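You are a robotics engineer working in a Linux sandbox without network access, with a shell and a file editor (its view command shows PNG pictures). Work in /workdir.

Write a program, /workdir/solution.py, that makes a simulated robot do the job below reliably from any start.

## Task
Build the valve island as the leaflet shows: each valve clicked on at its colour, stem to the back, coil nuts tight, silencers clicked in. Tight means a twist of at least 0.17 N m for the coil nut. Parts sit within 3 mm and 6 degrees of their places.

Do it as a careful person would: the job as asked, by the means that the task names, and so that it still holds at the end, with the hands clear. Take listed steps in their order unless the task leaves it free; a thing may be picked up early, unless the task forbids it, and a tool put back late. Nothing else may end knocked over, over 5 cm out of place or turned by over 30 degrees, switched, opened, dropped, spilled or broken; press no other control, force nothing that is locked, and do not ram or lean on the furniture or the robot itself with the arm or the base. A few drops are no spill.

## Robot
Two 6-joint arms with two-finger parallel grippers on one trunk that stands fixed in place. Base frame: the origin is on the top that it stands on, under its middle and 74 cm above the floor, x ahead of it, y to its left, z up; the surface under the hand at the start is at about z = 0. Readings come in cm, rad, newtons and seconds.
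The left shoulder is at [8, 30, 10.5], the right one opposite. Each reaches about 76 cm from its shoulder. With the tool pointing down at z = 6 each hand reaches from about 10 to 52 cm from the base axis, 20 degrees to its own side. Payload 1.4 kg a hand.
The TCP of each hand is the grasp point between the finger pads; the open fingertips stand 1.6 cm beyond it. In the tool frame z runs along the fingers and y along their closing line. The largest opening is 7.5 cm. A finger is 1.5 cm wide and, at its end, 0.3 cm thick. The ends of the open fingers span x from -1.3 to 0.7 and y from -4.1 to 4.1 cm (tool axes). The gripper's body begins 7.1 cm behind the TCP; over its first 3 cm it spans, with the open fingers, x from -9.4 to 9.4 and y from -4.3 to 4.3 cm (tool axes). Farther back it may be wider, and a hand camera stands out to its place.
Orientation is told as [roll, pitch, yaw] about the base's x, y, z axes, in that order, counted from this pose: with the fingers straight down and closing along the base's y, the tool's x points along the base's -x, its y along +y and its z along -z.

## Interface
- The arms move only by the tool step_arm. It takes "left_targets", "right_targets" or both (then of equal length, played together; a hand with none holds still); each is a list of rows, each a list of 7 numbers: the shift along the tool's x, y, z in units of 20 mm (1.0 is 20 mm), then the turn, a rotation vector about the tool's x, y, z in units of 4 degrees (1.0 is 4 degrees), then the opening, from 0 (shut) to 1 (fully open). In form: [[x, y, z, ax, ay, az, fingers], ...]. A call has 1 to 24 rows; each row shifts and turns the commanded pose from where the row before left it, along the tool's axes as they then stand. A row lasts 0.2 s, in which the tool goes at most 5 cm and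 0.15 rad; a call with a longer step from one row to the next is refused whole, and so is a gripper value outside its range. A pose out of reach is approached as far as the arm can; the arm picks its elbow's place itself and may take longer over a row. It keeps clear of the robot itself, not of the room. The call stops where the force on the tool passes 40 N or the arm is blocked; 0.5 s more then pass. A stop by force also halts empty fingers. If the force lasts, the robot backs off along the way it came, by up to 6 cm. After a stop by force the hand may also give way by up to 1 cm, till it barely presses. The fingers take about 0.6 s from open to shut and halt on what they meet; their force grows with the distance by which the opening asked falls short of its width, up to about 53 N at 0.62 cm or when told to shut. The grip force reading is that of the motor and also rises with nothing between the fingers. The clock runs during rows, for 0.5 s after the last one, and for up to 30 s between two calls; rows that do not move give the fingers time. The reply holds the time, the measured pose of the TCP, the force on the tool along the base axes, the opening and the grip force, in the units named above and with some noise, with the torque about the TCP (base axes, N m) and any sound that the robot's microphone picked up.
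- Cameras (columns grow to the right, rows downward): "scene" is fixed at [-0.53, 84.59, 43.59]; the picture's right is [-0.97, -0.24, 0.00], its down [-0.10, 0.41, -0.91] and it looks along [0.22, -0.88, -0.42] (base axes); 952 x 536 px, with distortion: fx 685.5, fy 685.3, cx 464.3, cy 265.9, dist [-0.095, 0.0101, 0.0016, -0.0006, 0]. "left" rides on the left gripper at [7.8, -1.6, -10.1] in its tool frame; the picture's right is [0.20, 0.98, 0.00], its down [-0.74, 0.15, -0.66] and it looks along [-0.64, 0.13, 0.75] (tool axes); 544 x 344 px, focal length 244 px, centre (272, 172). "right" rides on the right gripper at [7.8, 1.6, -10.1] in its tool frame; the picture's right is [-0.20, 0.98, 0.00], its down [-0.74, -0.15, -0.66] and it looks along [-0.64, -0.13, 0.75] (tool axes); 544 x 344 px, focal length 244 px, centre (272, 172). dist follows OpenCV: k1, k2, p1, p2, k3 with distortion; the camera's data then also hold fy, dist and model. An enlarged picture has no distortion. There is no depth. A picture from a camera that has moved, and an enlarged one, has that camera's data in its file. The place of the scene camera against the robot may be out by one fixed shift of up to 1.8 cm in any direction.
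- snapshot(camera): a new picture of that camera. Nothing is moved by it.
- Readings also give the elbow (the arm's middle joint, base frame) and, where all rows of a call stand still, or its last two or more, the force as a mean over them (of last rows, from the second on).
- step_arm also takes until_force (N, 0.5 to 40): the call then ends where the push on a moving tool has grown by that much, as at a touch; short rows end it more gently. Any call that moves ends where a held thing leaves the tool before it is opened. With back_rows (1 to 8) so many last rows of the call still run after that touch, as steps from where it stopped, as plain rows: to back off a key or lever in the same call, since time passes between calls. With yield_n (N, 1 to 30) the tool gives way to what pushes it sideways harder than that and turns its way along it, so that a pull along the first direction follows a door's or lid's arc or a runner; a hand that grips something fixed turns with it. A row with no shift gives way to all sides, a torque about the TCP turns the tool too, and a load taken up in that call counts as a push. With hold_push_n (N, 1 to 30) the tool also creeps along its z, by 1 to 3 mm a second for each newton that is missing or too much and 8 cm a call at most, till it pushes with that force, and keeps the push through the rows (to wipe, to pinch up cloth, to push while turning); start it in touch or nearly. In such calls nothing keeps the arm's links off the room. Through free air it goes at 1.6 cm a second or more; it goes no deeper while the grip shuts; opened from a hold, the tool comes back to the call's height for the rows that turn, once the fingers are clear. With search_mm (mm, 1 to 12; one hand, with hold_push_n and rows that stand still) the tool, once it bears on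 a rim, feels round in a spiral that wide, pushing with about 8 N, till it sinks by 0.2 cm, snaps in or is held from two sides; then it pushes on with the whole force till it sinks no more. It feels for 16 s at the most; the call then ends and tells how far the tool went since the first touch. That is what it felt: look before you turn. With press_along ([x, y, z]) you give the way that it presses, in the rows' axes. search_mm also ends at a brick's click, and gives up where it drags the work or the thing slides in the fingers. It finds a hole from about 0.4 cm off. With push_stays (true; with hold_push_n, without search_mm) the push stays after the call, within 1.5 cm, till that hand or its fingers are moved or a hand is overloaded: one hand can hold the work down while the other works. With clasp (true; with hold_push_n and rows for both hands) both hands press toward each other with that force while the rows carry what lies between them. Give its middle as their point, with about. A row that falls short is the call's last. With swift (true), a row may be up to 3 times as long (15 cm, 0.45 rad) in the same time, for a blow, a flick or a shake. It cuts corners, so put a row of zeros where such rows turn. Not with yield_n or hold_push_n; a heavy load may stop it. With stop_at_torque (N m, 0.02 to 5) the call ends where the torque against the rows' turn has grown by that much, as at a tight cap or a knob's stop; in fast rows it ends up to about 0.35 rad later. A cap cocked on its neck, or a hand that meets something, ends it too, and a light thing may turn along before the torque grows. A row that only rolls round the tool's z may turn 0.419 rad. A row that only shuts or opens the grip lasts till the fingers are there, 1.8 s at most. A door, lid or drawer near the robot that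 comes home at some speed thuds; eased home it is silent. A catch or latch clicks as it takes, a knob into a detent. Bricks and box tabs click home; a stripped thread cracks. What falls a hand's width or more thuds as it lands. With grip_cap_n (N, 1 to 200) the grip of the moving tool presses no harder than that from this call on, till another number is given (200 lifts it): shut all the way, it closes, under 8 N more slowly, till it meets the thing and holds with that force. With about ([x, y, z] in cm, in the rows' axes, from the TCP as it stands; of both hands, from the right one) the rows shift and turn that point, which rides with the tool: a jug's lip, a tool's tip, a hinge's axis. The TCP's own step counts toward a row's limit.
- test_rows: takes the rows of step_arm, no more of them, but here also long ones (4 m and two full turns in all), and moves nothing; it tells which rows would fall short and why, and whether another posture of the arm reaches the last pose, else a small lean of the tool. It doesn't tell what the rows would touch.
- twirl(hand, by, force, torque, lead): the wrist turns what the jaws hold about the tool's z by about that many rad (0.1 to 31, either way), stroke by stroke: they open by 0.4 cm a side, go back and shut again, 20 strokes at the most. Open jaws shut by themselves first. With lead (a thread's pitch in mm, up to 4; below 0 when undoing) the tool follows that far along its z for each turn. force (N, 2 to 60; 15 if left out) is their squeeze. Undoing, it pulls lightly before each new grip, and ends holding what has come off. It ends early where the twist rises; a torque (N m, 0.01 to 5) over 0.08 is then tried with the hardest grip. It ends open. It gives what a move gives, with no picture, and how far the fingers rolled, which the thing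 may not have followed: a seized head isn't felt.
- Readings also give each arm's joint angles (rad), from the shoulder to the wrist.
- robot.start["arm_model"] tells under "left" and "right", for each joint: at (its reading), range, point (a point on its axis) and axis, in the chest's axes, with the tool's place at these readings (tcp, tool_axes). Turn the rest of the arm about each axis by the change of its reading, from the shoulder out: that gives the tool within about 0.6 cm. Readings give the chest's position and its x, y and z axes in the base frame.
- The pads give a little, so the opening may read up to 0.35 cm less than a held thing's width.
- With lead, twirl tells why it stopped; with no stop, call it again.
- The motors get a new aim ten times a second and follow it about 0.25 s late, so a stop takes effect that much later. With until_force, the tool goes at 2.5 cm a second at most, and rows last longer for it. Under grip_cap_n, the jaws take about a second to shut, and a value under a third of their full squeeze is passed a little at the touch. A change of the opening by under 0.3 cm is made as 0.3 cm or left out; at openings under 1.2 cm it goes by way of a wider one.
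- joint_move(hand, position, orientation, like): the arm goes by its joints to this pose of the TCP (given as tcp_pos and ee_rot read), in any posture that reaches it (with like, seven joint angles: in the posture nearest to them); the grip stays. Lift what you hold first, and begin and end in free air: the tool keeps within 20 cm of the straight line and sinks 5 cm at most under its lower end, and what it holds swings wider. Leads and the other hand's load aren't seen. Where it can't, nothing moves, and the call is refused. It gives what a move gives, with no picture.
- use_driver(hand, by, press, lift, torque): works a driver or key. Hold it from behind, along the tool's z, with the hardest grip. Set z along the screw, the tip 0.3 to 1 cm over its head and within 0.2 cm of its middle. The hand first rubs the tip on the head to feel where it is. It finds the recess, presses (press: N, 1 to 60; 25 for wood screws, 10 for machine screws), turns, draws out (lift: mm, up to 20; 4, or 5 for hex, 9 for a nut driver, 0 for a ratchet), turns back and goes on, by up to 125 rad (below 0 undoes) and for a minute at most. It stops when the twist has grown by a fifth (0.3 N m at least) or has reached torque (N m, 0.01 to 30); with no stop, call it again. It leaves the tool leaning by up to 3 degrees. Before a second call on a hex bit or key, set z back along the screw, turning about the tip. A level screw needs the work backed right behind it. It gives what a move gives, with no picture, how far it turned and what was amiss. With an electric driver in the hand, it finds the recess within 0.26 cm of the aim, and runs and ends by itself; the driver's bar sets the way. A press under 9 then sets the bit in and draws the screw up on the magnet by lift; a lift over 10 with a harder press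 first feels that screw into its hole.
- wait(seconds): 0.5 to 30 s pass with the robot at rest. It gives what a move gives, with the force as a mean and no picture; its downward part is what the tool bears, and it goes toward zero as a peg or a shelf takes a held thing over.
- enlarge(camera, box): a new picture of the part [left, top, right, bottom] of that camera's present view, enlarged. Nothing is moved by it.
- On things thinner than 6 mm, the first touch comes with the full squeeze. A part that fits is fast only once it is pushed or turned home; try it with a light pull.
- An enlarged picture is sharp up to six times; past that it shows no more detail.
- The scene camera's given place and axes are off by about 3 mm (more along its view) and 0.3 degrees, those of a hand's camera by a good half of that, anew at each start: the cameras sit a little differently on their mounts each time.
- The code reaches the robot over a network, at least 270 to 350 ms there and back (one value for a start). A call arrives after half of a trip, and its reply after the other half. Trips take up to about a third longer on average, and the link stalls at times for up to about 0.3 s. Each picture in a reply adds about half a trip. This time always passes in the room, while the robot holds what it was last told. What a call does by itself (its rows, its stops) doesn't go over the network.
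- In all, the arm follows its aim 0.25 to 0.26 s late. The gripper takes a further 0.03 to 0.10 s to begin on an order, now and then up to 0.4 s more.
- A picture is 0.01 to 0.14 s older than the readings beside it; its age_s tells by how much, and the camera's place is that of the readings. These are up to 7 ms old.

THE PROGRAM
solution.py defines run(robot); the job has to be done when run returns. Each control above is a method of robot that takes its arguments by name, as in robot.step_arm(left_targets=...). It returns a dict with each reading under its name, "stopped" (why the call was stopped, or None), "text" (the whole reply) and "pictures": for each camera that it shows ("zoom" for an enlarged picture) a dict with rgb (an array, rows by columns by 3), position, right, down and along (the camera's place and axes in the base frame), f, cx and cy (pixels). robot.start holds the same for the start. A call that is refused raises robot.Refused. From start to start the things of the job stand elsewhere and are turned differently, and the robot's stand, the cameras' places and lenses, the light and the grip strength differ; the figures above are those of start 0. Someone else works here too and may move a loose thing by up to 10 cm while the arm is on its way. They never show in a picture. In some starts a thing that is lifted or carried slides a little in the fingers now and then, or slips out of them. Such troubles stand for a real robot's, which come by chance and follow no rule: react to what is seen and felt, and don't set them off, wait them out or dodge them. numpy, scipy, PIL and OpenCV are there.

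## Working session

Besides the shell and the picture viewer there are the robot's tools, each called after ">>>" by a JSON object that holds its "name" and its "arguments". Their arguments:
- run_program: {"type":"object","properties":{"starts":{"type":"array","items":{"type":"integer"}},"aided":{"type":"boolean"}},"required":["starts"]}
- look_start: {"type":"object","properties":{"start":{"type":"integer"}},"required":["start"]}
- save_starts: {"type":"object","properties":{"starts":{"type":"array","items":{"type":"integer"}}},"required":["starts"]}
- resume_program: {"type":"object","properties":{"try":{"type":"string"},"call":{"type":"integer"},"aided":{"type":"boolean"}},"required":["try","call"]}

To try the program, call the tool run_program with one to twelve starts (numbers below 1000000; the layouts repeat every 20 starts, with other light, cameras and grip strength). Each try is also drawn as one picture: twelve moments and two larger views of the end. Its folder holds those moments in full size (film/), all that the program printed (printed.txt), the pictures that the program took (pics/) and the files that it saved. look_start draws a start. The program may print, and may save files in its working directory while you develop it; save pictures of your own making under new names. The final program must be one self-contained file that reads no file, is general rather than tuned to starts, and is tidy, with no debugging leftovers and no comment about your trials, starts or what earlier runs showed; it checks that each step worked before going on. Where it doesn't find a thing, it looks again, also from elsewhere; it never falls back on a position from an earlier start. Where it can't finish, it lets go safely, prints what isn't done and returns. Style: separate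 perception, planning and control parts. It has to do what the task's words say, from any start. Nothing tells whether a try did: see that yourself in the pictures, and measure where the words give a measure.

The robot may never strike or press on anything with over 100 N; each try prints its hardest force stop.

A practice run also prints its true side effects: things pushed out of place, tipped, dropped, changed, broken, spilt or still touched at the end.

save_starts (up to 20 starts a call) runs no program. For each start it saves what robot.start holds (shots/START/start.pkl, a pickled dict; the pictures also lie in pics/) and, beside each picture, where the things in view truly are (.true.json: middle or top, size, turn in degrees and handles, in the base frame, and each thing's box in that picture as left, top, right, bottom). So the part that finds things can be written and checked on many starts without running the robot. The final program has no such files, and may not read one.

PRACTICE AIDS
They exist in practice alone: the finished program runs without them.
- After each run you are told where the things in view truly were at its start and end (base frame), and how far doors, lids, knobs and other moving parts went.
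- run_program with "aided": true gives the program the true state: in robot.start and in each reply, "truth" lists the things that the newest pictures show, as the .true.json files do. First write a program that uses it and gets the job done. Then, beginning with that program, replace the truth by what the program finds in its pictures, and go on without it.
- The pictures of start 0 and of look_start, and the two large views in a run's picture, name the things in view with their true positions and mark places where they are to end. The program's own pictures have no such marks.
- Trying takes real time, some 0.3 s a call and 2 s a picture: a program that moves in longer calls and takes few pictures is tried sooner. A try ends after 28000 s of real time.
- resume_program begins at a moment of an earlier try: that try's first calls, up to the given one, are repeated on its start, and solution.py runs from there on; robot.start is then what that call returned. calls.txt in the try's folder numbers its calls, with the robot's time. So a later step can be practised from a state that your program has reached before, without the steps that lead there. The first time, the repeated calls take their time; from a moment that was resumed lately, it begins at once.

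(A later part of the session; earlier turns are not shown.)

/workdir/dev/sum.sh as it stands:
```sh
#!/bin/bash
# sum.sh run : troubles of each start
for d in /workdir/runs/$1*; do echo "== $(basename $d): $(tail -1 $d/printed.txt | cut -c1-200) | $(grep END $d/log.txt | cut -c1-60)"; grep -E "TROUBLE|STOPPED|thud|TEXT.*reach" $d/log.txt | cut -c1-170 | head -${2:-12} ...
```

```bash
cd /workdir; dev/sum.sh 031
```

```text
== 031_start1: Not done: no coil nut can be gripped; not mounted: 1 x coil nut; not mounted: 2 x silencer | [1511 c674 p122] END real 889 s cpu 86
[117 c46 p15]    TEXT every row is in reach
[141 c50 p16]    TEXT every row is in reach
[149 c55 p17]    TEXT every row is in reach
[172 c70 p20]    TEXT every row is in reach
[179 c74 p21]    TEXT every row is in reach
[186 c79 p22]    TEXT every row is in reach
[210 c94 p25]    TEXT every row is in reach
[216 c98 p26]    TEXT every row is in reach
[224 c103 p27]    TEXT every row is in reach
[247 c118 p30]    TEXT every row is in reach
[253 c122 p31]    TEXT every row is in reach
[263 c127 p32]    TEXT every row is in reach
== 031_start11: Not done: a coil does not seem to be in its place | [2029 c862 p128] END real 1187 s cpu 75
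[127 c49 p16]    TEXT every row is in reach
[154 c53 p17]    TEXT every row is in reach
[163 c59 p18]    TEXT every row is in reach
[184 c72 p21]    TEXT every row is in reach
[190 c76 p22]    TEXT every row is in reach
[197 c81 p23]    TEXT every row is in reach
[220 c95 p26]    TEXT every row is in reach
[225 c98 p27]    TEXT every row is in reach
[233 c102 p29] TROUBLE the gasket is not where it was
[233 c103 p29]    TEXT every row is in reach
[238 c106 p30]    TEXT every row is in reach
[242 c109 p31]    TEXT every row is in reach
== 031_start4: The valve island is built. | [2027 c860 p125] END real 1185 s cpu 66
[124 c47 p15]    TEXT every row is in reach
[153 c51 p16]    TEXT every row is in reach
[166 c59 p17]    TEXT every row is in reach
[197 c77 p20]    TEXT every row is in reach
[202 c79 p20]    TEXT every row is in reach
[209 c83 p21]    TEXT every row is in reach
[222 c91 p22]    TEXT every row is in reach
[241 c103 p25]    TEXT every row is in reach
[247 c107 p26]    TEXT every row is in reach
[257 c113 p27]    TEXT every row is in reach
[281 c128 p30]    TEXT every row is in reach
[289 c130 p30]    TEXT every row is in reach
== 031_start5: Not done: the right arm was stopped: out of reach; not mounted: 2 x coil nut; not mounted: 2 x silencer | [1303 c573 p94] END real 751 s cpu 84
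[125 c49 p16]    TEXT every row is in reach
[152 c53 p17]    TEXT every row is in reach
[165 c61 p18]    TEXT every row is in reach
[188 c75 p21]    TEXT every row is in reach
[193 c77 p21]    TEXT every row is in reach
[200 c81 p22]    TEXT every row is in reach
[208 c86 p23]    TEXT every row is in reach
[224 c97 p26]    TEXT every row is in reach
[230 c99 p26]    TEXT every row is in reach
[238 c103 p27]    TEXT every row is in reach
[250 c111 p28]    TEXT every row is in reach
[276 c127 p31]    TEXT every row is in reach
== 031_start6: Not done: the silencer is not where it was; not mounted: 2 x silencer | [1936 c826 p125] END real 1137 s cpu 93
[122 c47 p15]    TEXT every row is in reach
[149 c51 p16]    TEXT every row is in reach
[161 c59 p17]    TEXT every row is in reach
[183 c73 p20]    TEXT every row is in reach
[189 c75 p20]    TEXT every row is in reach
[197 c79 p21]    TEXT every row is in reach
[206 c85 p22]    TEXT every row is in reach
[232 c101 p25]    TEXT every row is in reach
[238 c103 p25]    TEXT every row is in reach
[245 c107 p26]    TEXT every row is in reach
[256 c114 p27]    TEXT every row is in reach
[281 c129 p30]    TEXT every row is in reach
== 031_start7: The valve island is built. | [2064 c850 p125] END real 1198 s cpu 68
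[126 c47 p15]    TEXT every row is in reach
[150 c51 p16]    TEXT every row is in reach
[160 c57 p17]    TEXT every row is in reach
[212 c89 p22]    TEXT every row is in reach
[218 c93 p23]    TEXT every row is in reach
[231 c101 p24]    TEXT every row is in reach
[257 c117 p27]    TEXT every row is in reach
[264 c119 p27]    TEXT every row is in reach
[271 c123 p28]    TEXT every row is in reach
[284 c131 p29]    TEXT every row is in reach
[299 c137 p30] TROUBLE the gasket cannot be mounted from its grip
[302 c139 p30]    TEXT every row is in reach
== 031_start8: The valve island is built. | [1923 c815 p122] END real 1152 s cpu 68
[122 c47 p15]    TEXT every row is in reach
[149 c51 p16]    TEXT every row is in reach
[158 c57 p17]    TEXT every row is in reach
[186 c75 p20]    TEXT every row is in reach
[194 c79 p21]    TEXT every row is in reach
[201 c84 p22]    TEXT every row is in reach
[221 c97 p25]    TEXT every row is in reach
[228 c101 p26]    TEXT every row is in reach
[238 c108 p27]    TEXT every row is in reach
[282 c136 p32]    TEXT every row is in reach
[291 c140 p33]    TEXT every row is in reach
[302 c146 p34]    TEXT every row is in reach
== 031_start9: The valve island is built. | [2005 c870 p125] END real 1196 s cpu 66
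[120 c47 p15]    TEXT every row is in reach
[145 c49 p16] TROUBLE the gasket is not where it was
[145 c50 p16]    TEXT every row is in reach
[150 c53 p17]    TEXT every row is in reach
[156 c57 p18]    TEXT every row is in reach
[169 c65 p19]    TEXT every row is in reach
[189 c78 p22]    TEXT every row is in reach
[195 c80 p22]    TEXT every row is in reach
[203 c84 p23]    TEXT every row is in reach
[210 c89 p24]    TEXT every row is in reach
[248 c114 p29]    TEXT every row is in reach
[254 c116 p29]    TEXT every row is in reach
```

```bash
cd /workdir; ls; ls src dev runs | head -100; wc -l src/*; cat dev/build.sh dev/sum.sh; cat dev/logp.py
```

```text
__pycache__
dev
layouts.txt
pics
runs
shots
solution.py
src
start0
v
dev:
base.py
build.sh
c1.py
cache.py
d1.py
d5.py
d6.py
e1.py
e2.py
e3.py
e4.py
e5.py
e6.py
e7.py
e8.py
e9.py
e_settle.py
e_stair.py
e_survey.py
g1.py
k1.pkl
k1.py
k2.py
k3.py
lib.py
logp.py
m.sh
m1.py
m2.py
mont.py
p1.py
plot.py
q1.py
r1.py
rb.sh
reach.py
s1.py
s2.py
s3.py
sub.py
sum.sh
t.py
t1.py
t2.py
t3.py
tune.py
why.py

runs:
002_start1
003_start0
004_start0
005_start4
005_start6
006_start24
006_start4
007_start0
008_start4
009_start4
010_start0
011_start0
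012_start7
013_start10
013_start13
013_start16
013_start19
013_start5
013_start8
014_start10
015_start10
016_start10
017_start10
018_start10
019_start10
020_start10
021_start10
022_start10
023_start10
024_start10
025_start10
026_start10
027_start10
028_start10
029_start1
029_start2
029_start3
030_start0
031_start1
031_start11
031_start4
031_start5
031_start6
031_start7
031_start8
031_start9

src:
a_geometry.py
b_models.py
   295 src/a_geometry.py
   142 src/b_models.py
   239 src/c_vision.py
   203 src/d_detect.py
   283 src/e_scene.py
   179 src/f_kinematics.py
   428 src/g_planning.py
   183 src/h_control.py
   250 src/i_skills.py
   272 src/j_fitting.py
   113 src/k_job.py
  2587 total
#!/bin/bash
# build.sh: final program.  build.sh extra...: development program with logging and extras
cd /workdir
if [ $# -eq 0 ]; then cat src/[a-z]_*.py | grep -v '#dev$' > solution.py; else cat src/[a-z]_*.py "$@" > solution.py; fi
python -m py_compile solution.py
#!/bin/bash
# sum.sh run : troubles of each start
for d in /workdir/runs/$1*; do echo "== $(basename $d): $(tail -1 $d/printed.txt | cut -c1-200) | $(grep END $d/log.txt | cut -c1-60)"; grep -E "TROUBLE|STOPPED|thud|TEXT.*reach" $d/log.txt | cut -c1-170 | head -${2:-12}; done

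import builtins,pickle,time,os
np.set_printoptions(precision=2,suppress=True,linewidth=170)
_LOG=open('log.txt','w');_T0=time.time();DEV=dict(n=0,truth=[],robot=None,calls=0,time=0)
def log(*a): builtins.print('[%d c%d p%d]'%(DEV['time'],DEV['calls'],DEV['n']),*a,file=_LOG,flush=True)
DUMP=True
_init=Scene.__init__
def _spy_init(self,*a): _init(self,*a);DEV['scene']=self
Scene.__init__=_spy_init
class Spy:
    def __init__(s,r): s._r=r;s.start=r.start;s.Refused=r.Refused;DEV['robot']=s
    def __getattr__(s,n):
        f=getattr(s._r,n)
        def g(**k):
            DEV['calls']+=1;r=f(**k);DEV['time']=r.get('time_s',DEV['time'])
            if r.get('pictures'): DEV['truth']=r.get('truth') or []
            if r.get('stopped'): log('   STOPPED',n,r['stopped'])
            for l in r['text'].split('\n'):
                if n=="twirl" and not l.startswith(("left_","right_","chest","time")) or "heard" in l.lower() or 'click' in l or 'thud' in l or 'reach' in l: log('   TEXT',l[:200])
            return r
        return g
def keep(shot,picture):
    DEV['n']+=1;shot.n=DEV['n'];shot.fits=[];shot.truth=DEV['truth'];shot.picture=picture
_NAMES={'black gasket':'gasket','solenoid coil':'coil'}
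def truth_of(part,pose=None):
    c=moved(part.pose if pose is None else pose,part.kind.shape.middle)
    o=[o for o in DEV['truth'] if _NAMES.get(o['name'],o['name'])==part.kind.name]
    if not o: return ''
    o=min(o,key=lambda o:np.linalg.norm(c-o['centre']))
    return 'TRUTH %s yaw %s tilt %s err %s'%(o['centre'],o['yaw'],o['tilt'],c-o['centre'])
def show(shot,fit,name='manifold'):
    if not hasattr(shot,'n'): return
    if DUMP: pickle.dump(dict(n=shot.n,pic={**shot.picture,'rgb':cv2.imencode('.png',shot.picture['rgb'])[1]},balance=shot.view.balance,camera=shot.camera,tool=shot.tool,width=shot.width,name=name,pose=fit.pose,q=fit.quality,
        colours=DEV['scene'].colours,manifold=DEV['scene'].manifold,parts=[(p.kind.name,p.pose if p.grip is None else shot.tool@p.grip) for p in DEV['scene'].parts]),open('fits.pkl','ab'))
    view=shot.view;shot.fits.append(fit)
    im=np.clip(view.rgb*view.balance,0,255).astype(np.uint8)[:,:,::-1].copy()
    for f in shot.fits:
        e=f.edges
        if e is None: continue
        px=view.project(moved(inverse(e.camera)@f.pose,e.points));w=e.nearest(e.linearised(f.pose)[0],1.5)[1]
        for p,k in zip(px,w): cv2.circle(im,(int((p[0]-.5)*16),int((p[1]-.5)*16)),12,(0,255,0) if k>.4 else (255,0,255),-1,cv2.LINE_AA,4)
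    cv2.imwrite('f%03d.jpg'%shot.n,im[::-1,::-1],[1,90])
def save_state(w,name):
    sc=w.scene
    pickle.dump(dict(calls=DEV['calls'],n=DEV['n'],cal=w.calibration.__dict__|{'chains':{h:c.__dict__ for h,c in w.calibration.chains.items()}},hand=w.arm.hand,last=[(k.name,v) for k,v in sc.last_seen.items()],colours=sc.colours,rack=sc.rack,unseen=np.packbits(sc.clutter.unseen),balance=w.balance,
        parts=[p.__dict__|{'kind':p.kind.name} for p in sc.parts],arms={h:{k:v for k,v in a.__dict__.items() if k in('opening','in_step','aim','q','width')}|{'fr':a.friction.__dict__} for h,a in w.arms.items()},
        lens={h:{k:v for k,v in w.lenses[h].items()} for h in HANDS}),open('state_%s.pkl'%name,'wb'))
    log('STATE',name)
def load_state(w,data):
    c=pickle.loads(data);sc=w.scene
    for h,d in c['cal'].pop('chains').items(): w.calibration.chains[h].__dict__.update(d)
    w.calibration.__dict__.update(c['cal']);sc.colours=c['colours'];sc.manifold_shape=manifold_shape(sc.colours);sc.rack=c['rack']
    sc.clutter.unseen=np.unpackbits(c['unseen'])[:sc.clutter.unseen.size].reshape(sc.clutter.unseen.shape)>0;w.balance=c['balance'];w.lenses=c['lens']
    K={k.name:k for k in NEEDED}
    for d in c['parts']:
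        p=Part(K[d['kind']],None,0);m=d.pop('mounted',False);p.__dict__.update(d);p.seat=min(STATIONS,key=lambda y:abs(y-(inverse(sc.manifold)@p.pose)[1,3])) if m else p.seat;p.kind=K[d['kind']];sc.parts.append(p)
        if p.grip is not None: w.held=p
    for h,d in c['arms'].items(): w.arms[h].friction.__dict__.update(d.pop('fr'));w.arms[h].__dict__.update(d)
    w.arm=w.arms[c.get('hand',max(HANDS,key=lambda h:np.abs(w.arms[h].q-PARKED).max()))];sc.last_seen={K[k]:v for k,v in c.get('last',[])}
    DEV['calls']=c['calls'];DEV['n']=c['n']
def resumed(robot,path):
    import copy
    data=STATE_DATA
    w=Fitter.__new__(Fitter);w.robot=robot=Spy(robot);cal=w.calibration=Calibration.__new__(Calibration);cal.chains={h:Chain.__new__(Chain) for h in HANDS}
    w.scene=Scene(cal);w.random=np.random.default_rng(0);w.held=None;w.arms={}
    for h in HANDS:
        a=w.arms[h]=Arm.__new__(Arm);a.robot=robot;a.hand=h;a.calibration=cal;a.chain=cal.chains[h];a.friction=Friction();a.clicked=False;a.trim=np.eye(4);a.reply=robot.start;a.twist=0
    load_state(w,data);return w
def err(w,arm,seat):
    P=arm.pose@w.held.grip;T=nearest_tool(w.held.kind,seat,w.held.grip,arm.pose)@w.held.grip
    return to_step(inverse(T)@P)*(1,1,1,57,57,57)*([1]*6 if T[0,0]>0 else [-1,-1,1,-1,-1,1])

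_run=run
_Job_init=Job.__init__
def _job_init(self,robot):
    if 'STATE_DATA' in globals():
        self.fitter=resumed(robot._r,'');self.robot=self.fitter.robot;self.scene=self.fitter.scene;self.attempt=0
        self.survey=lambda:None
        if 'prepare' in globals(): prepare(self)
    else: _Job_init(self,robot)
Job.__init__=_job_init
def run(robot):
    _run(Spy(robot))
    log('END','real %d s'%(time.time()-_T0),'cpu %d'%time.process_time())
```

```bash
cd /workdir; sed -i "s/ or 'reach' in l: log/ or ('reach' in l and 'every row' not in l): log/" dev/logp.py; sed -i 's/\$d\/log.txt | cut -c1-170/$d\/log.txt | grep -v "every row" | cut -c1-170/' dev/sum.sh; cat src/a_geometry.py src/b_models.py
```

```text
"""Builds the valve island: gaskets, valves, coils, coil nuts and silencers, in the leaflet's order.

The file has these parts: geometry, models of the things, perception, the arms' kinematics,
planning, control and the job itself. Lengths are in cm, angles in rad; a pose is a 4 x 4 matrix.
"""
import collections
import functools
import itertools
import math
import re

import cv2
import numpy as np
from scipy import ndimage
from scipy.spatial import ConvexHull

# ======================================================================================
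# Geometry
# ======================================================================================

X, Y, Z = np.eye(3)
CROSS = np.vstack([np.eye(3), -np.eye(3)])
DEG = math.pi / 180
SHINY = {"metal": ("mirror", "deck"), "black plastic": ("black", "sheen")}


def unit(v):
    return v / (np.linalg.norm(v) + 1e-12)


def wrap(angle):
    return (angle + math.pi) % (2 * math.pi) - math.pi


def rotation(vector):
    return cv2.Rodrigues(np.array(vector, float))[0]


def rotvec(R):
    axis = np.array([R[2, 1] - R[1, 2], R[0, 2] - R[2, 0], R[1, 0] - R[0, 1]]) / 2
    sine, cosine = np.linalg.norm(axis), (R[0, 0] + R[1, 1] + R[2, 2] - 1) / 2
    if cosine < -0.999:
        return cv2.Rodrigues(np.ascontiguousarray(R))[0].ravel()
    return axis * (math.atan2(sine, cosine) / sine if sine > 1e-9 else 1.0)


def aligning(a, b):
    """The least rotation that takes direction a to direction b."""
    axis = np.cross(a, b)
    return rotation(unit(axis) * math.atan2(np.linalg.norm(axis), a @ b))


def angle_between(a, b):
    return math.atan2(np.linalg.norm(np.cross(a, b)), a @ b)


def frame(p=(0, 0, 0), R=None):
    T = np.eye(4)
    T[:3, 3] = p
    if R is not None:
        T[:3, :3] = R
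    return T


def turned(vector):
    return frame(R=rotation(vector))


def shifted(T, shift):
    return frame(T[:3, 3] + shift, T[:3, :3])


def inverse(T):
    return frame(-T[:3, :3].T @ T[:3, 3], T[:3, :3].T)


def moved(T, points):
    return np.asarray(points) @ T[:3, :3].T + T[:3, 3]


def from_step(step):
    """A pose from three shifts and a rotation vector."""
    return frame(step[:3], rotation(step[3:]))


def to_step(T):
    return np.r_[T[:3, 3], rotvec(T[:3, :3])]


def between(A, B, share):
    turn = rotvec(A[:3, :3].T @ B[:3, :3])
    return frame(A[:3, 3] + share * (B[:3, 3] - A[:3, 3]), A[:3, :3] @ rotation(share * turn))


def separation(A, B):
    """Distance and angle between two poses."""
    step = to_step(inverse(A) @ B)
    return np.linalg.norm(step[:3]), np.linalg.norm(step[3:])


def skew(v):
    return np.array([[0, -v[2], v[1]], [v[2], 0, -v[0]], [-v[1], v[0], 0]])


def adjoint(T):
    """Carries a small step from the frame T to its parent frame."""
    R = T[:3, :3]
    return np.block([[R, skew(T[:3, 3]) @ R], [np.zeros((3, 3)), R]])


def spread(shift, turn):
    """A covariance of small steps from its standard deviations."""
    return np.diag(np.r_[np.broadcast_to(shift, 3), np.broadcast_to(turn, 3)] ** 2.0)


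class Solid:
    """A convex solid: what lies behind all its planes and, with a radius, within it of its axis."""

    def __init__(self, material, planes, corners, lines=(), axis=None, rims=(), weight=1.0):
        self.material, self.weight = material, weight
        self.planes = np.array(planes, float)
        self.corners = np.array(corners, float)
        self.lines, self.axis, self.rims = lines, axis, rims
        self.middle = (self.corners.min(0) + self.corners.max(0)) / 2
        self.reach = np.linalg.norm(self.corners - self.middle, axis=1).max()
        self.side_material = material

    def placed(self, T):
        """The same solid at a pose."""
        normals = self.planes[:, :3] @ T[:3, :3].T
        axis = self.axis and (moved(T, self.axis[0]), T[:3, :3] @ self.axis[1], self.axis[2])
        solid = Solid(self.material, np.c_[normals, self.planes[:, 3] + normals @ T[:3, 3]], moved(T, self.corners),
                      [moved(T, line) for line in self.lines], axis, self.rims, self.weight)
        solid.side_material = self.side_material
        return solid

    def hit(self, origin, rays):
        """Depth and face at which the rays enter; the depth is infinite for a miss."""
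        slope = rays @ self.planes[:, :3].T
        slope[np.abs(slope) < 1e-9] = 1e-9
        depth = (self.planes[:, 3] - self.planes[:, :3] @ origin) / slope
        enter = np.where(slope < 0, depth, -np.inf)
        near, face = enter.max(1), enter.argmax(1)
        far = np.where(slope > 0, depth, np.inf).min(1)
        if self.axis is not None:
            foot, along, radius = self.axis
            offset = origin - foot
            offset = offset - (offset @ along) * along
            across = rays - np.outer(rays @ along, along)
            a, b = (across ** 2).sum(1) + 1e-12, across @ offset
            root = b * b - a * (offset @ offset - radius ** 2)
            half = np.sqrt(np.maximum(root, 0))
            side = np.where(root > 0, (-b - half) / a, np.inf)
            face = np.where(side > near, len(self.planes), face)
            near, far = np.maximum(near, side), np.minimum(far, (-b + half) / a)
        return np.where((near < far) & (near > 0), near, np.inf), face

    def face(self, number, R):
        """What a face looks like when the solid is turned by R: shiny ones mirror the mat, or from above the light."""
        if number == len(self.planes):
            return self.side_material
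        if self.material in SHINY:
            return SHINY[self.material][int(R[2] @ self.planes[number, :3] > 0.5)]
        return self.material

    def distance(self, points):
        """Distance of points from the solid, below zero inside it."""
        beyond = points @ self.planes[:, :3].T - self.planes[:, 3]
        if self.axis is not None:
            foot, along, radius = self.axis
            offset = points - foot
            beyond = np.c_[beyond, np.linalg.norm(offset - np.outer(offset @ along, along), axis=1) - radius]
        if beyond.shape[1] not in (3, 6):
            return beyond.max(1)
        return np.linalg.norm(np.maximum(beyond, 0), axis=1) + np.minimum(beyond.max(1), 0)

    def outline(self, eye, spacing):
        """Points on the edges that an eye may see, with their tangents."""
        points, tangents, lines = [np.zeros((0, 3))], [np.zeros((0, 3))], list(self.lines)
        if self.axis is not None:
            foot, along, radius = self.axis
            toward = eye - foot - ((eye - foot) @ along) * along
            u = unit(toward)
            v = np.cross(along, u)
            count = max(12, int(2 * math.pi * radius / spacing))
            angle = (np.arange(count)[:, None] + 0.5) * 2 * math.pi / count
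            for height in self.rims:
                points.append(foot + height * along + radius * (np.cos(angle) * u + np.sin(angle) * v))
                tangents.append(np.cos(angle) * v - np.sin(angle) * u)
            length = self.planes[0, 3] + self.planes[1, 3]
            cosine = radius / (np.linalg.norm(toward) + 1e-9)
            if length > 0.2 and cosine < 1:
                for sign in (1, -1):
                    side = foot + radius * (cosine * u + sign * math.sqrt(1 - cosine ** 2) * v)
                    lines.append((side, side + length * along))
        for a, b in lines:
            count = max(1, int(np.linalg.norm(b - a) / spacing))
            points.append(a + (np.arange(count)[:, None] + 0.5) / count * (b - a))
            tangents.append(np.tile(unit(b - a), (count, 1)))
        return np.vstack(points), np.vstack(tangents)

    def skin(self, spacing):
        """Points spread over the solid's surface."""
        hull = ConvexHull(self.corners, qhull_options="QJ")
        points = []
        for a, b, c in self.corners[hull.simplices]:
            n = int(max(np.linalg.norm(b - a), np.linalg.norm(c - a), np.linalg.norm(c - b)) / spacing * 2) + 1
            points += [a + (b - a) * i / n + (c - a) * j / n for i in range(n + 1) for j in range(n + 1 - i)]
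        points = np.vstack([self.corners[::1 if self.axis is None else 2], points])
        return points[np.sort(np.unique(np.round(points / spacing), axis=0, return_index=True)[1])]


def box(material, x, y, z, bevel=0.0, weight=1.0):
    """A box from its extents; a bevel draws its edges in."""
    low, high = np.array([x, y, z], float).T
    planes = [np.r_[s * a, s * (high if s > 0 else low) @ a] for a in (Z, X, Y) for s in (1, -1)]
    corners = np.array(list(itertools.product(x, y, z)), float)
    inner = corners - 0.4 * bevel * np.sign(corners - (low + high) / 2)
    lines = [(inner[i], inner[j]) for i, j in itertools.combinations(range(8), 2)
             if (i ^ j) in (1, 2, 4) and np.linalg.norm(inner[i] - inner[j]) > 0.05]
    flat = int(np.argmin(high - low))
    if (high - low)[flat] < 0.05:
        lines = [(a, b) for a, b in lines if a[flat] > (low + high)[flat] / 2]
    return Solid(material, planes, corners, lines, weight=weight)


def cylinder(material, foot, radius, length, along=Z, rims=(0, 1), weight=1.0, side=None):
    foot, along = np.array(foot, float), np.array(along, float)
    u = unit(np.cross(along, (0.3, 0.5, 0.8)))
    ring = [radius * (math.cos(a) * u + math.sin(a) * np.cross(along, u)) for a in np.arange(16) * math.pi / 8]
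    planes = [np.r_[along, along @ foot + length], np.r_[-along, -along @ foot]]
    corners = np.vstack([foot + ring, foot + length * along + ring])
    solid = Solid(material, planes, corners, axis=(foot, along, radius),
                  rims=[length * r for r in rims], weight=weight)
    solid.side_material = side or material
    return solid


def disc(material, middle, radius, along=Z, weight=1.0):
    """A round mark or the mouth of a hole on a face."""
    return cylinder(material, middle, radius, 0.004, along, rims=(1,), weight=weight)


def polytope(material, corners, lines=()):
    corners = np.array(corners, float)
    planes = np.unique(np.round(ConvexHull(corners).equations, 5), axis=0) * (1, 1, 1, -1)
    return Solid(material, planes, corners, [(corners[i], corners[j]) for i, j in lines])


class Shape:
    """A rigid thing made of solids; marks show in pictures but take up no room."""

    def __init__(self, solids, marks=()):
        self.solids, self.marks = list(solids), list(marks)
        self.visible = self.solids + self.marks
        self.corners = np.vstack([s.corners for s in self.solids])
        self.low, self.high = self.corners.min(0), self.corners.max(0)
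        self.middle = (self.low + self.high) / 2
        self.reach = np.linalg.norm(self.corners - self.middle, axis=1).max()

    def skin(self):
        return np.vstack([self.corners[::2]] + [s.skin(1.0) for s in self.solids])

    def distance(self, points):
        return np.min([s.distance(points) for s in self.solids], axis=0)

    def joined(self, other, T):
        """This shape with another fixed to it at a pose."""
        return Shape(self.solids + [s.placed(T) for s in other.solids], self.marks + [s.placed(T) for s in other.marks])


def cast(bodies, origin, rays):
    """What unit rays meet first among (shape, pose) bodies: depth, body, solid and face numbers."""
    depth = np.full(len(rays), np.inf)
    what = np.full((len(rays), 3), -1)
    for b, (shape, pose) in enumerate(bodies):
        start, local = moved(inverse(pose), origin), rays @ pose[:3, :3]
        for s, solid in enumerate(shape.visible):
            offset = solid.middle - start
            close = np.flatnonzero(offset @ offset - (local @ offset) ** 2 < solid.reach ** 2)
            if len(close):
                found, face = solid.hit(start, local[close])
                nearer = found < depth[close]
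                index = close[nearer]
                depth[index], what[index, 0], what[index, 1], what[index, 2] = found[nearer], b, s, face[nearer]
    return depth, what


def materials(bodies, what):
    """The material of each face that cast has met."""
    _, first, index = np.unique((what + 1) @ (65536, 256, 1), return_index=True, return_inverse=True)
    names = ["none" if body < 0 else bodies[body][0].visible[solid].face(face, bodies[body][1][:3, :3])
             for body, solid, face in what[first]]
    return np.array(names, str)[index]


# ======================================================================================
# Models of the things. Each has its origin at the middle of its foot, z up and x to the back.
# ======================================================================================

COLOURS = ("red", "yellow", "blue")
STATIONS = (5.8, 0.0, -5.8)
PORTS = (10.85, -10.85)
DECK = 2.6
PIN_PITCH, PIN_HEIGHT = 2.1, 1.2
GASKET_HEIGHT = 0.4
VALVE_HEIGHT, STEM_X, STEM_TOP = 3.0, 1.0, 6.7
VALVE_TOP = DECK + GASKET_HEIGHT + VALVE_HEIGHT
COIL_HEIGHT, NUT_HEIGHT = 2.8, 1.3
SPIGOT, SILENCER_HEIGHT = 1.4, 5.0
POSTS, POST_TOP = (6.0, 0.0, -6.0), 1.4
SOCKETS, SOCKET_FLOOR = (-12.0, -17.0), 0.4
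LEAFLET_SLOPE = 1.9
FINGER_TIP, FULL_OPENING = 1.6, 7.5


def manifold_shape(colours):
    solids = [box("metal", (-3.6, 3.6), (-12.4, 12.4), (0, DECK)),
              box("metal", (-1.6, 1.6), (-14.4, 14.4), (0, 0.4), weight=0),
              cylinder("any", (-3.6, PORTS[0], 1.5), 0.8, 2.0, -X, weight=0)]
    solids += [cylinder("steel", (0, y, 0.4), 0.6, 0.6, weight=0) for y in (13.5, -13.5)]
    marks = [disc("any", (0, y, DECK), 0.65) for y in PORTS]
    for y, colour in zip(STATIONS, colours):
        solids += [cylinder("steel", (x, y, DECK), 0.25, PIN_HEIGHT, weight=0) for x in (-PIN_PITCH, PIN_PITCH)]
        marks += [disc("any", (x, y, DECK), 0.3) for x in (-1, 0, 1)]
        marks += [box(colour, (-3.61, -3.0), (y - 1.5, y + 1.5), (1.1, DECK + 0.01))]
    return Shape(solids, marks)


def valve_shape(colour):
    solids = [box(colour, (-2.8, 2.8), (-1.6, 1.6), (1.0, VALVE_HEIGHT), bevel=0.05),
              box("metal", (-2.8, 2.8), (-1.6, 1.6), (0, 1.0), bevel=0.05),
              cylinder("steel", (STEM_X, 0, VALVE_HEIGHT), 0.45, 2.7, rims=()),
              cylinder("steel", (STEM_X, 0, STEM_TOP - 1), 0.4, 1, rims=(0.97,))]
    for y in (0.8, -0.8):
        solids += [cylinder("any", (-2.0, y, VALVE_HEIGHT), 0.48, 0.35, weight=0),
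                   cylinder("any", (-2.0, y, VALVE_HEIGHT + 0.35), 0.42, 0.43, side="black", rims=(1,))]
    return Shape(solids)


def finger_shape(sign):
    """A finger in the tool's frame, with its pad at y = 0."""
    tip = [(x, sign * y, z) for x, y, z in (
        (0.6, 0, 1.6), (0.6, 0.25, 1.6), (-0.7, 0, 1.6), (-0.7, 0.25, 1.6),
        (0.65, 0, -0.7), (0.65, 0.75, -0.7), (-2.7, 0, -0.7), (-2.7, 0.75, -0.7))]
    blade = tip[4:] + [(x, sign * y, z) for x, y, z in (
        (0.7, 0.3, -6.0), (0.7, 2.3, -6.0), (-5.6, 0.3, -4.0), (-5.6, 1.7, -4.0), (-6, 0.3, -6.0), (-6, 2.3, -6.0))]
    root = [(x, sign * y, z) for y in (0.3, 2.3) for x, z in (
        (0.7, -6.0), (0.7, -7.2), (-5.6, -4.0), (-9.4, -5.6), (-9.4, -7.2))]
    return Shape([polytope("finger", corners) for corners in (tip, blade, root)])


TABLE = Shape([box("mat", (-30, 90), (-120, 120), (-5, 0), weight=0)])
TRUNK = Shape([cylinder("any", (0, 0, 0), 4.8, 6), cylinder("any", (-0.3, 0, 0), 3.5, 60, unit(Z - 0.2 * X))])
RACK = Shape([box("white", (-2.4, 2.4), (-9.5, 9.5), (0, 0.6)), box("white", (-2.4, 2.4), (-19.5, -9.5), (0, 1.8))]
             + [box("white", (-1.8, 1.8), (y - 0.8, y + 0.8), (0.6, POST_TOP), weight=0) for y in POSTS],
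             [disc("any", (0, y, 1.8), 0.6) for y in SOCKETS])
FINGERS = {sign: finger_shape(sign) for sign in (1, -1)}
PALM = Shape([box("finger", (-9.4, 0.8), (-4.3, 4.3), (-9.4, -6.4)),
              box("finger", (-9.3, -7.0), (-2.0, 2.0), (-11.4, -9.4)),
              cylinder("finger", (-4.4, 0, -21), 3.0, 11.6)])


def hand_bodies(tool, width):
    return [(PALM, tool)] + [(FINGERS[s], tool @ frame(Y * s * width / 2)) for s in (1, -1)]


def spins(count):
    return np.array([turned(Z * 2 * math.pi * k / count) for k in range(count)])


# Where a part belongs on the manifold: x and z, how far above that it first meets its guides, from how far above
# it is let go, the most that the tool may lean, and the push in N that takes it home.
Seat = collections.namedtuple("Seat", "x z entry drop tilt push")


class Kind:
    """A sort of part.

    ways: the turns after which it can rest, each with the yaw after which it looks the same again
    usual: how many of these ways occur unless it has fallen
    alike: the turns about its own z that change nothing
    pinches: where it can be gripped: point, closing axis, width, how far the fingertips may pass the point,
        and how far they may be off to a side
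    stored: its height above the table where the rack holds it
    """

    def __init__(self, name, colour, shape, ways, usual, alike, pinches, seat, stored=None):
        self.name, self.colour, self.shape, self.usual, self.stored = name, colour, shape, usual, stored
        self.alike, self.pinches, self.seat = spins(alike), pinches, seat
        self.round = alike > 4
        self.body = shape.solids[0].middle
        self.rests = [(self._resting(turn), period) for turn, period in ways]

    def seated(self, y, above=0.0):
        """Its pose on the manifold at a station or port."""
        return frame((self.seat.x, y, self.seat.z + above))

    def _resting(self, turn):
        R = rotation(turn)
        return frame(np.r_[-(R @ self.body)[:2], -(self.shape.corners @ R.T)[:, 2].min()], R)


FULL, HALF, QUARTER, UPRIGHT = 2 * math.pi, math.pi, math.pi / 2, np.zeros(3)
GASKET = Kind("gasket", "black",
              Shape([box("black", (-2.8, 2.8), (-1.5, 1.5), (0, GASKET_HEIGHT))],
                    [disc("any", (x, 0, GASKET_HEIGHT), 0.3, weight=0.3) for x in (-PIN_PITCH, -1, 0, 1, PIN_PITCH)]),
              [(UPRIGHT, HALF)], 1, 2, [((0, 0, 0.2), Y, 3.0, (0.1, 0.4), 0)],
              Seat(0, DECK, PIN_HEIGHT, 0.55, 0.45, 0), stored=POST_TOP)
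VALVES = {colour: Kind(colour + " valve", colour, valve_shape(colour),
                       [(UPRIGHT, FULL), (X * QUARTER, FULL), (-X * QUARTER, FULL), (Y * QUARTER, FULL), (-Y * QUARTER, FULL)],
                       3, 1, [((0, 0, 1.6), Y, 3.2, (0.6, 1.1), 0), ((0, 0, 1.5), X, 5.6, (0.2, 0.6, 1.1), 0.7)],
                       Seat(0, DECK + GASKET_HEIGHT, PIN_HEIGHT - GASKET_HEIGHT, 0, 0.3, 33))
          for colour in COLOURS}
COIL = Kind("coil", "black",
            Shape([box("black plastic", (-1.4, 1.4), (-1.4, 1.4), (0, COIL_HEIGHT))],
                  [disc("hole", (0, 0, COIL_HEIGHT), 0.56, weight=0.4), disc("hole", (0, 0, 0), 0.56, -Z, weight=0.4),
                   box("any", (-1.41, 1.41), (-1.1, 1.1), (0.95, 1.85), weight=0),
                   box("any", (-1.1, 1.1), (-1.41, 1.41), (0.95, 1.85), weight=0)]),
            [(UPRIGHT, QUARTER), (X * QUARTER, HALF)], 1, 1,
            [((0, 0, 1.4), axis, 2.8, (0.3, 0.9), 0.6) for axis in (X, Y)],
            Seat(STEM_X, VALVE_TOP, STEM_TOP - VALVE_HEIGHT, 0, 0.3, 0))
NUT = Kind("coil nut", "brass",
           Shape([cylinder("polished brass", (0, 0, 0.1), 1.22, NUT_HEIGHT - 0.2, side="knurl", rims=(0,)),
                  cylinder("polished brass", (0, 0, 0), 1.125, NUT_HEIGHT, rims=(1,))],
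                 [disc("any", (0, 0, NUT_HEIGHT), 0.48)]),
           [(UPRIGHT, 0), (X * QUARTER, HALF)], 1, 24, [((0, 0, 0.65), Y, 2.4, (0.1, 0.35), 0)],
           Seat(STEM_X, VALVE_TOP + COIL_HEIGHT, STEM_TOP - VALVE_HEIGHT - COIL_HEIGHT, 0, 0.15, 0))
SILENCER = Kind("silencer", "orange",
                Shape([cylinder("orange", (0, 0, SPIGOT + 0.57), 0.9, SILENCER_HEIGHT - SPIGOT - 0.77),
                       cylinder("orange", (0, 0, SILENCER_HEIGHT - 0.2), 0.7, 0.199, rims=(1,), weight=0.5),
                       cylinder("black", (0, 0, SPIGOT), 0.95, 0.57, rims=(0,)), cylinder("black", (0, 0, 0), 0.5, SPIGOT)]),
                [(UPRIGHT, 0), (Y * QUARTER, FULL), (Y * HALF, 0)], 2, 36,
                [((0, 0, 3.5), Y, 1.8, (0.5, 1.1), 0), ((0, 0, 2.5), Z, 5.0, (0.2, 0.6), 0.4)],
                Seat(0, DECK - SPIGOT, SPIGOT, 0, 0.95, 33), stored=SOCKET_FLOOR)
NEEDED = {GASKET: 3, **{kind: 1 for kind in VALVES.values()}, COIL: 3, NUT: 3, SILENCER: 2}
```

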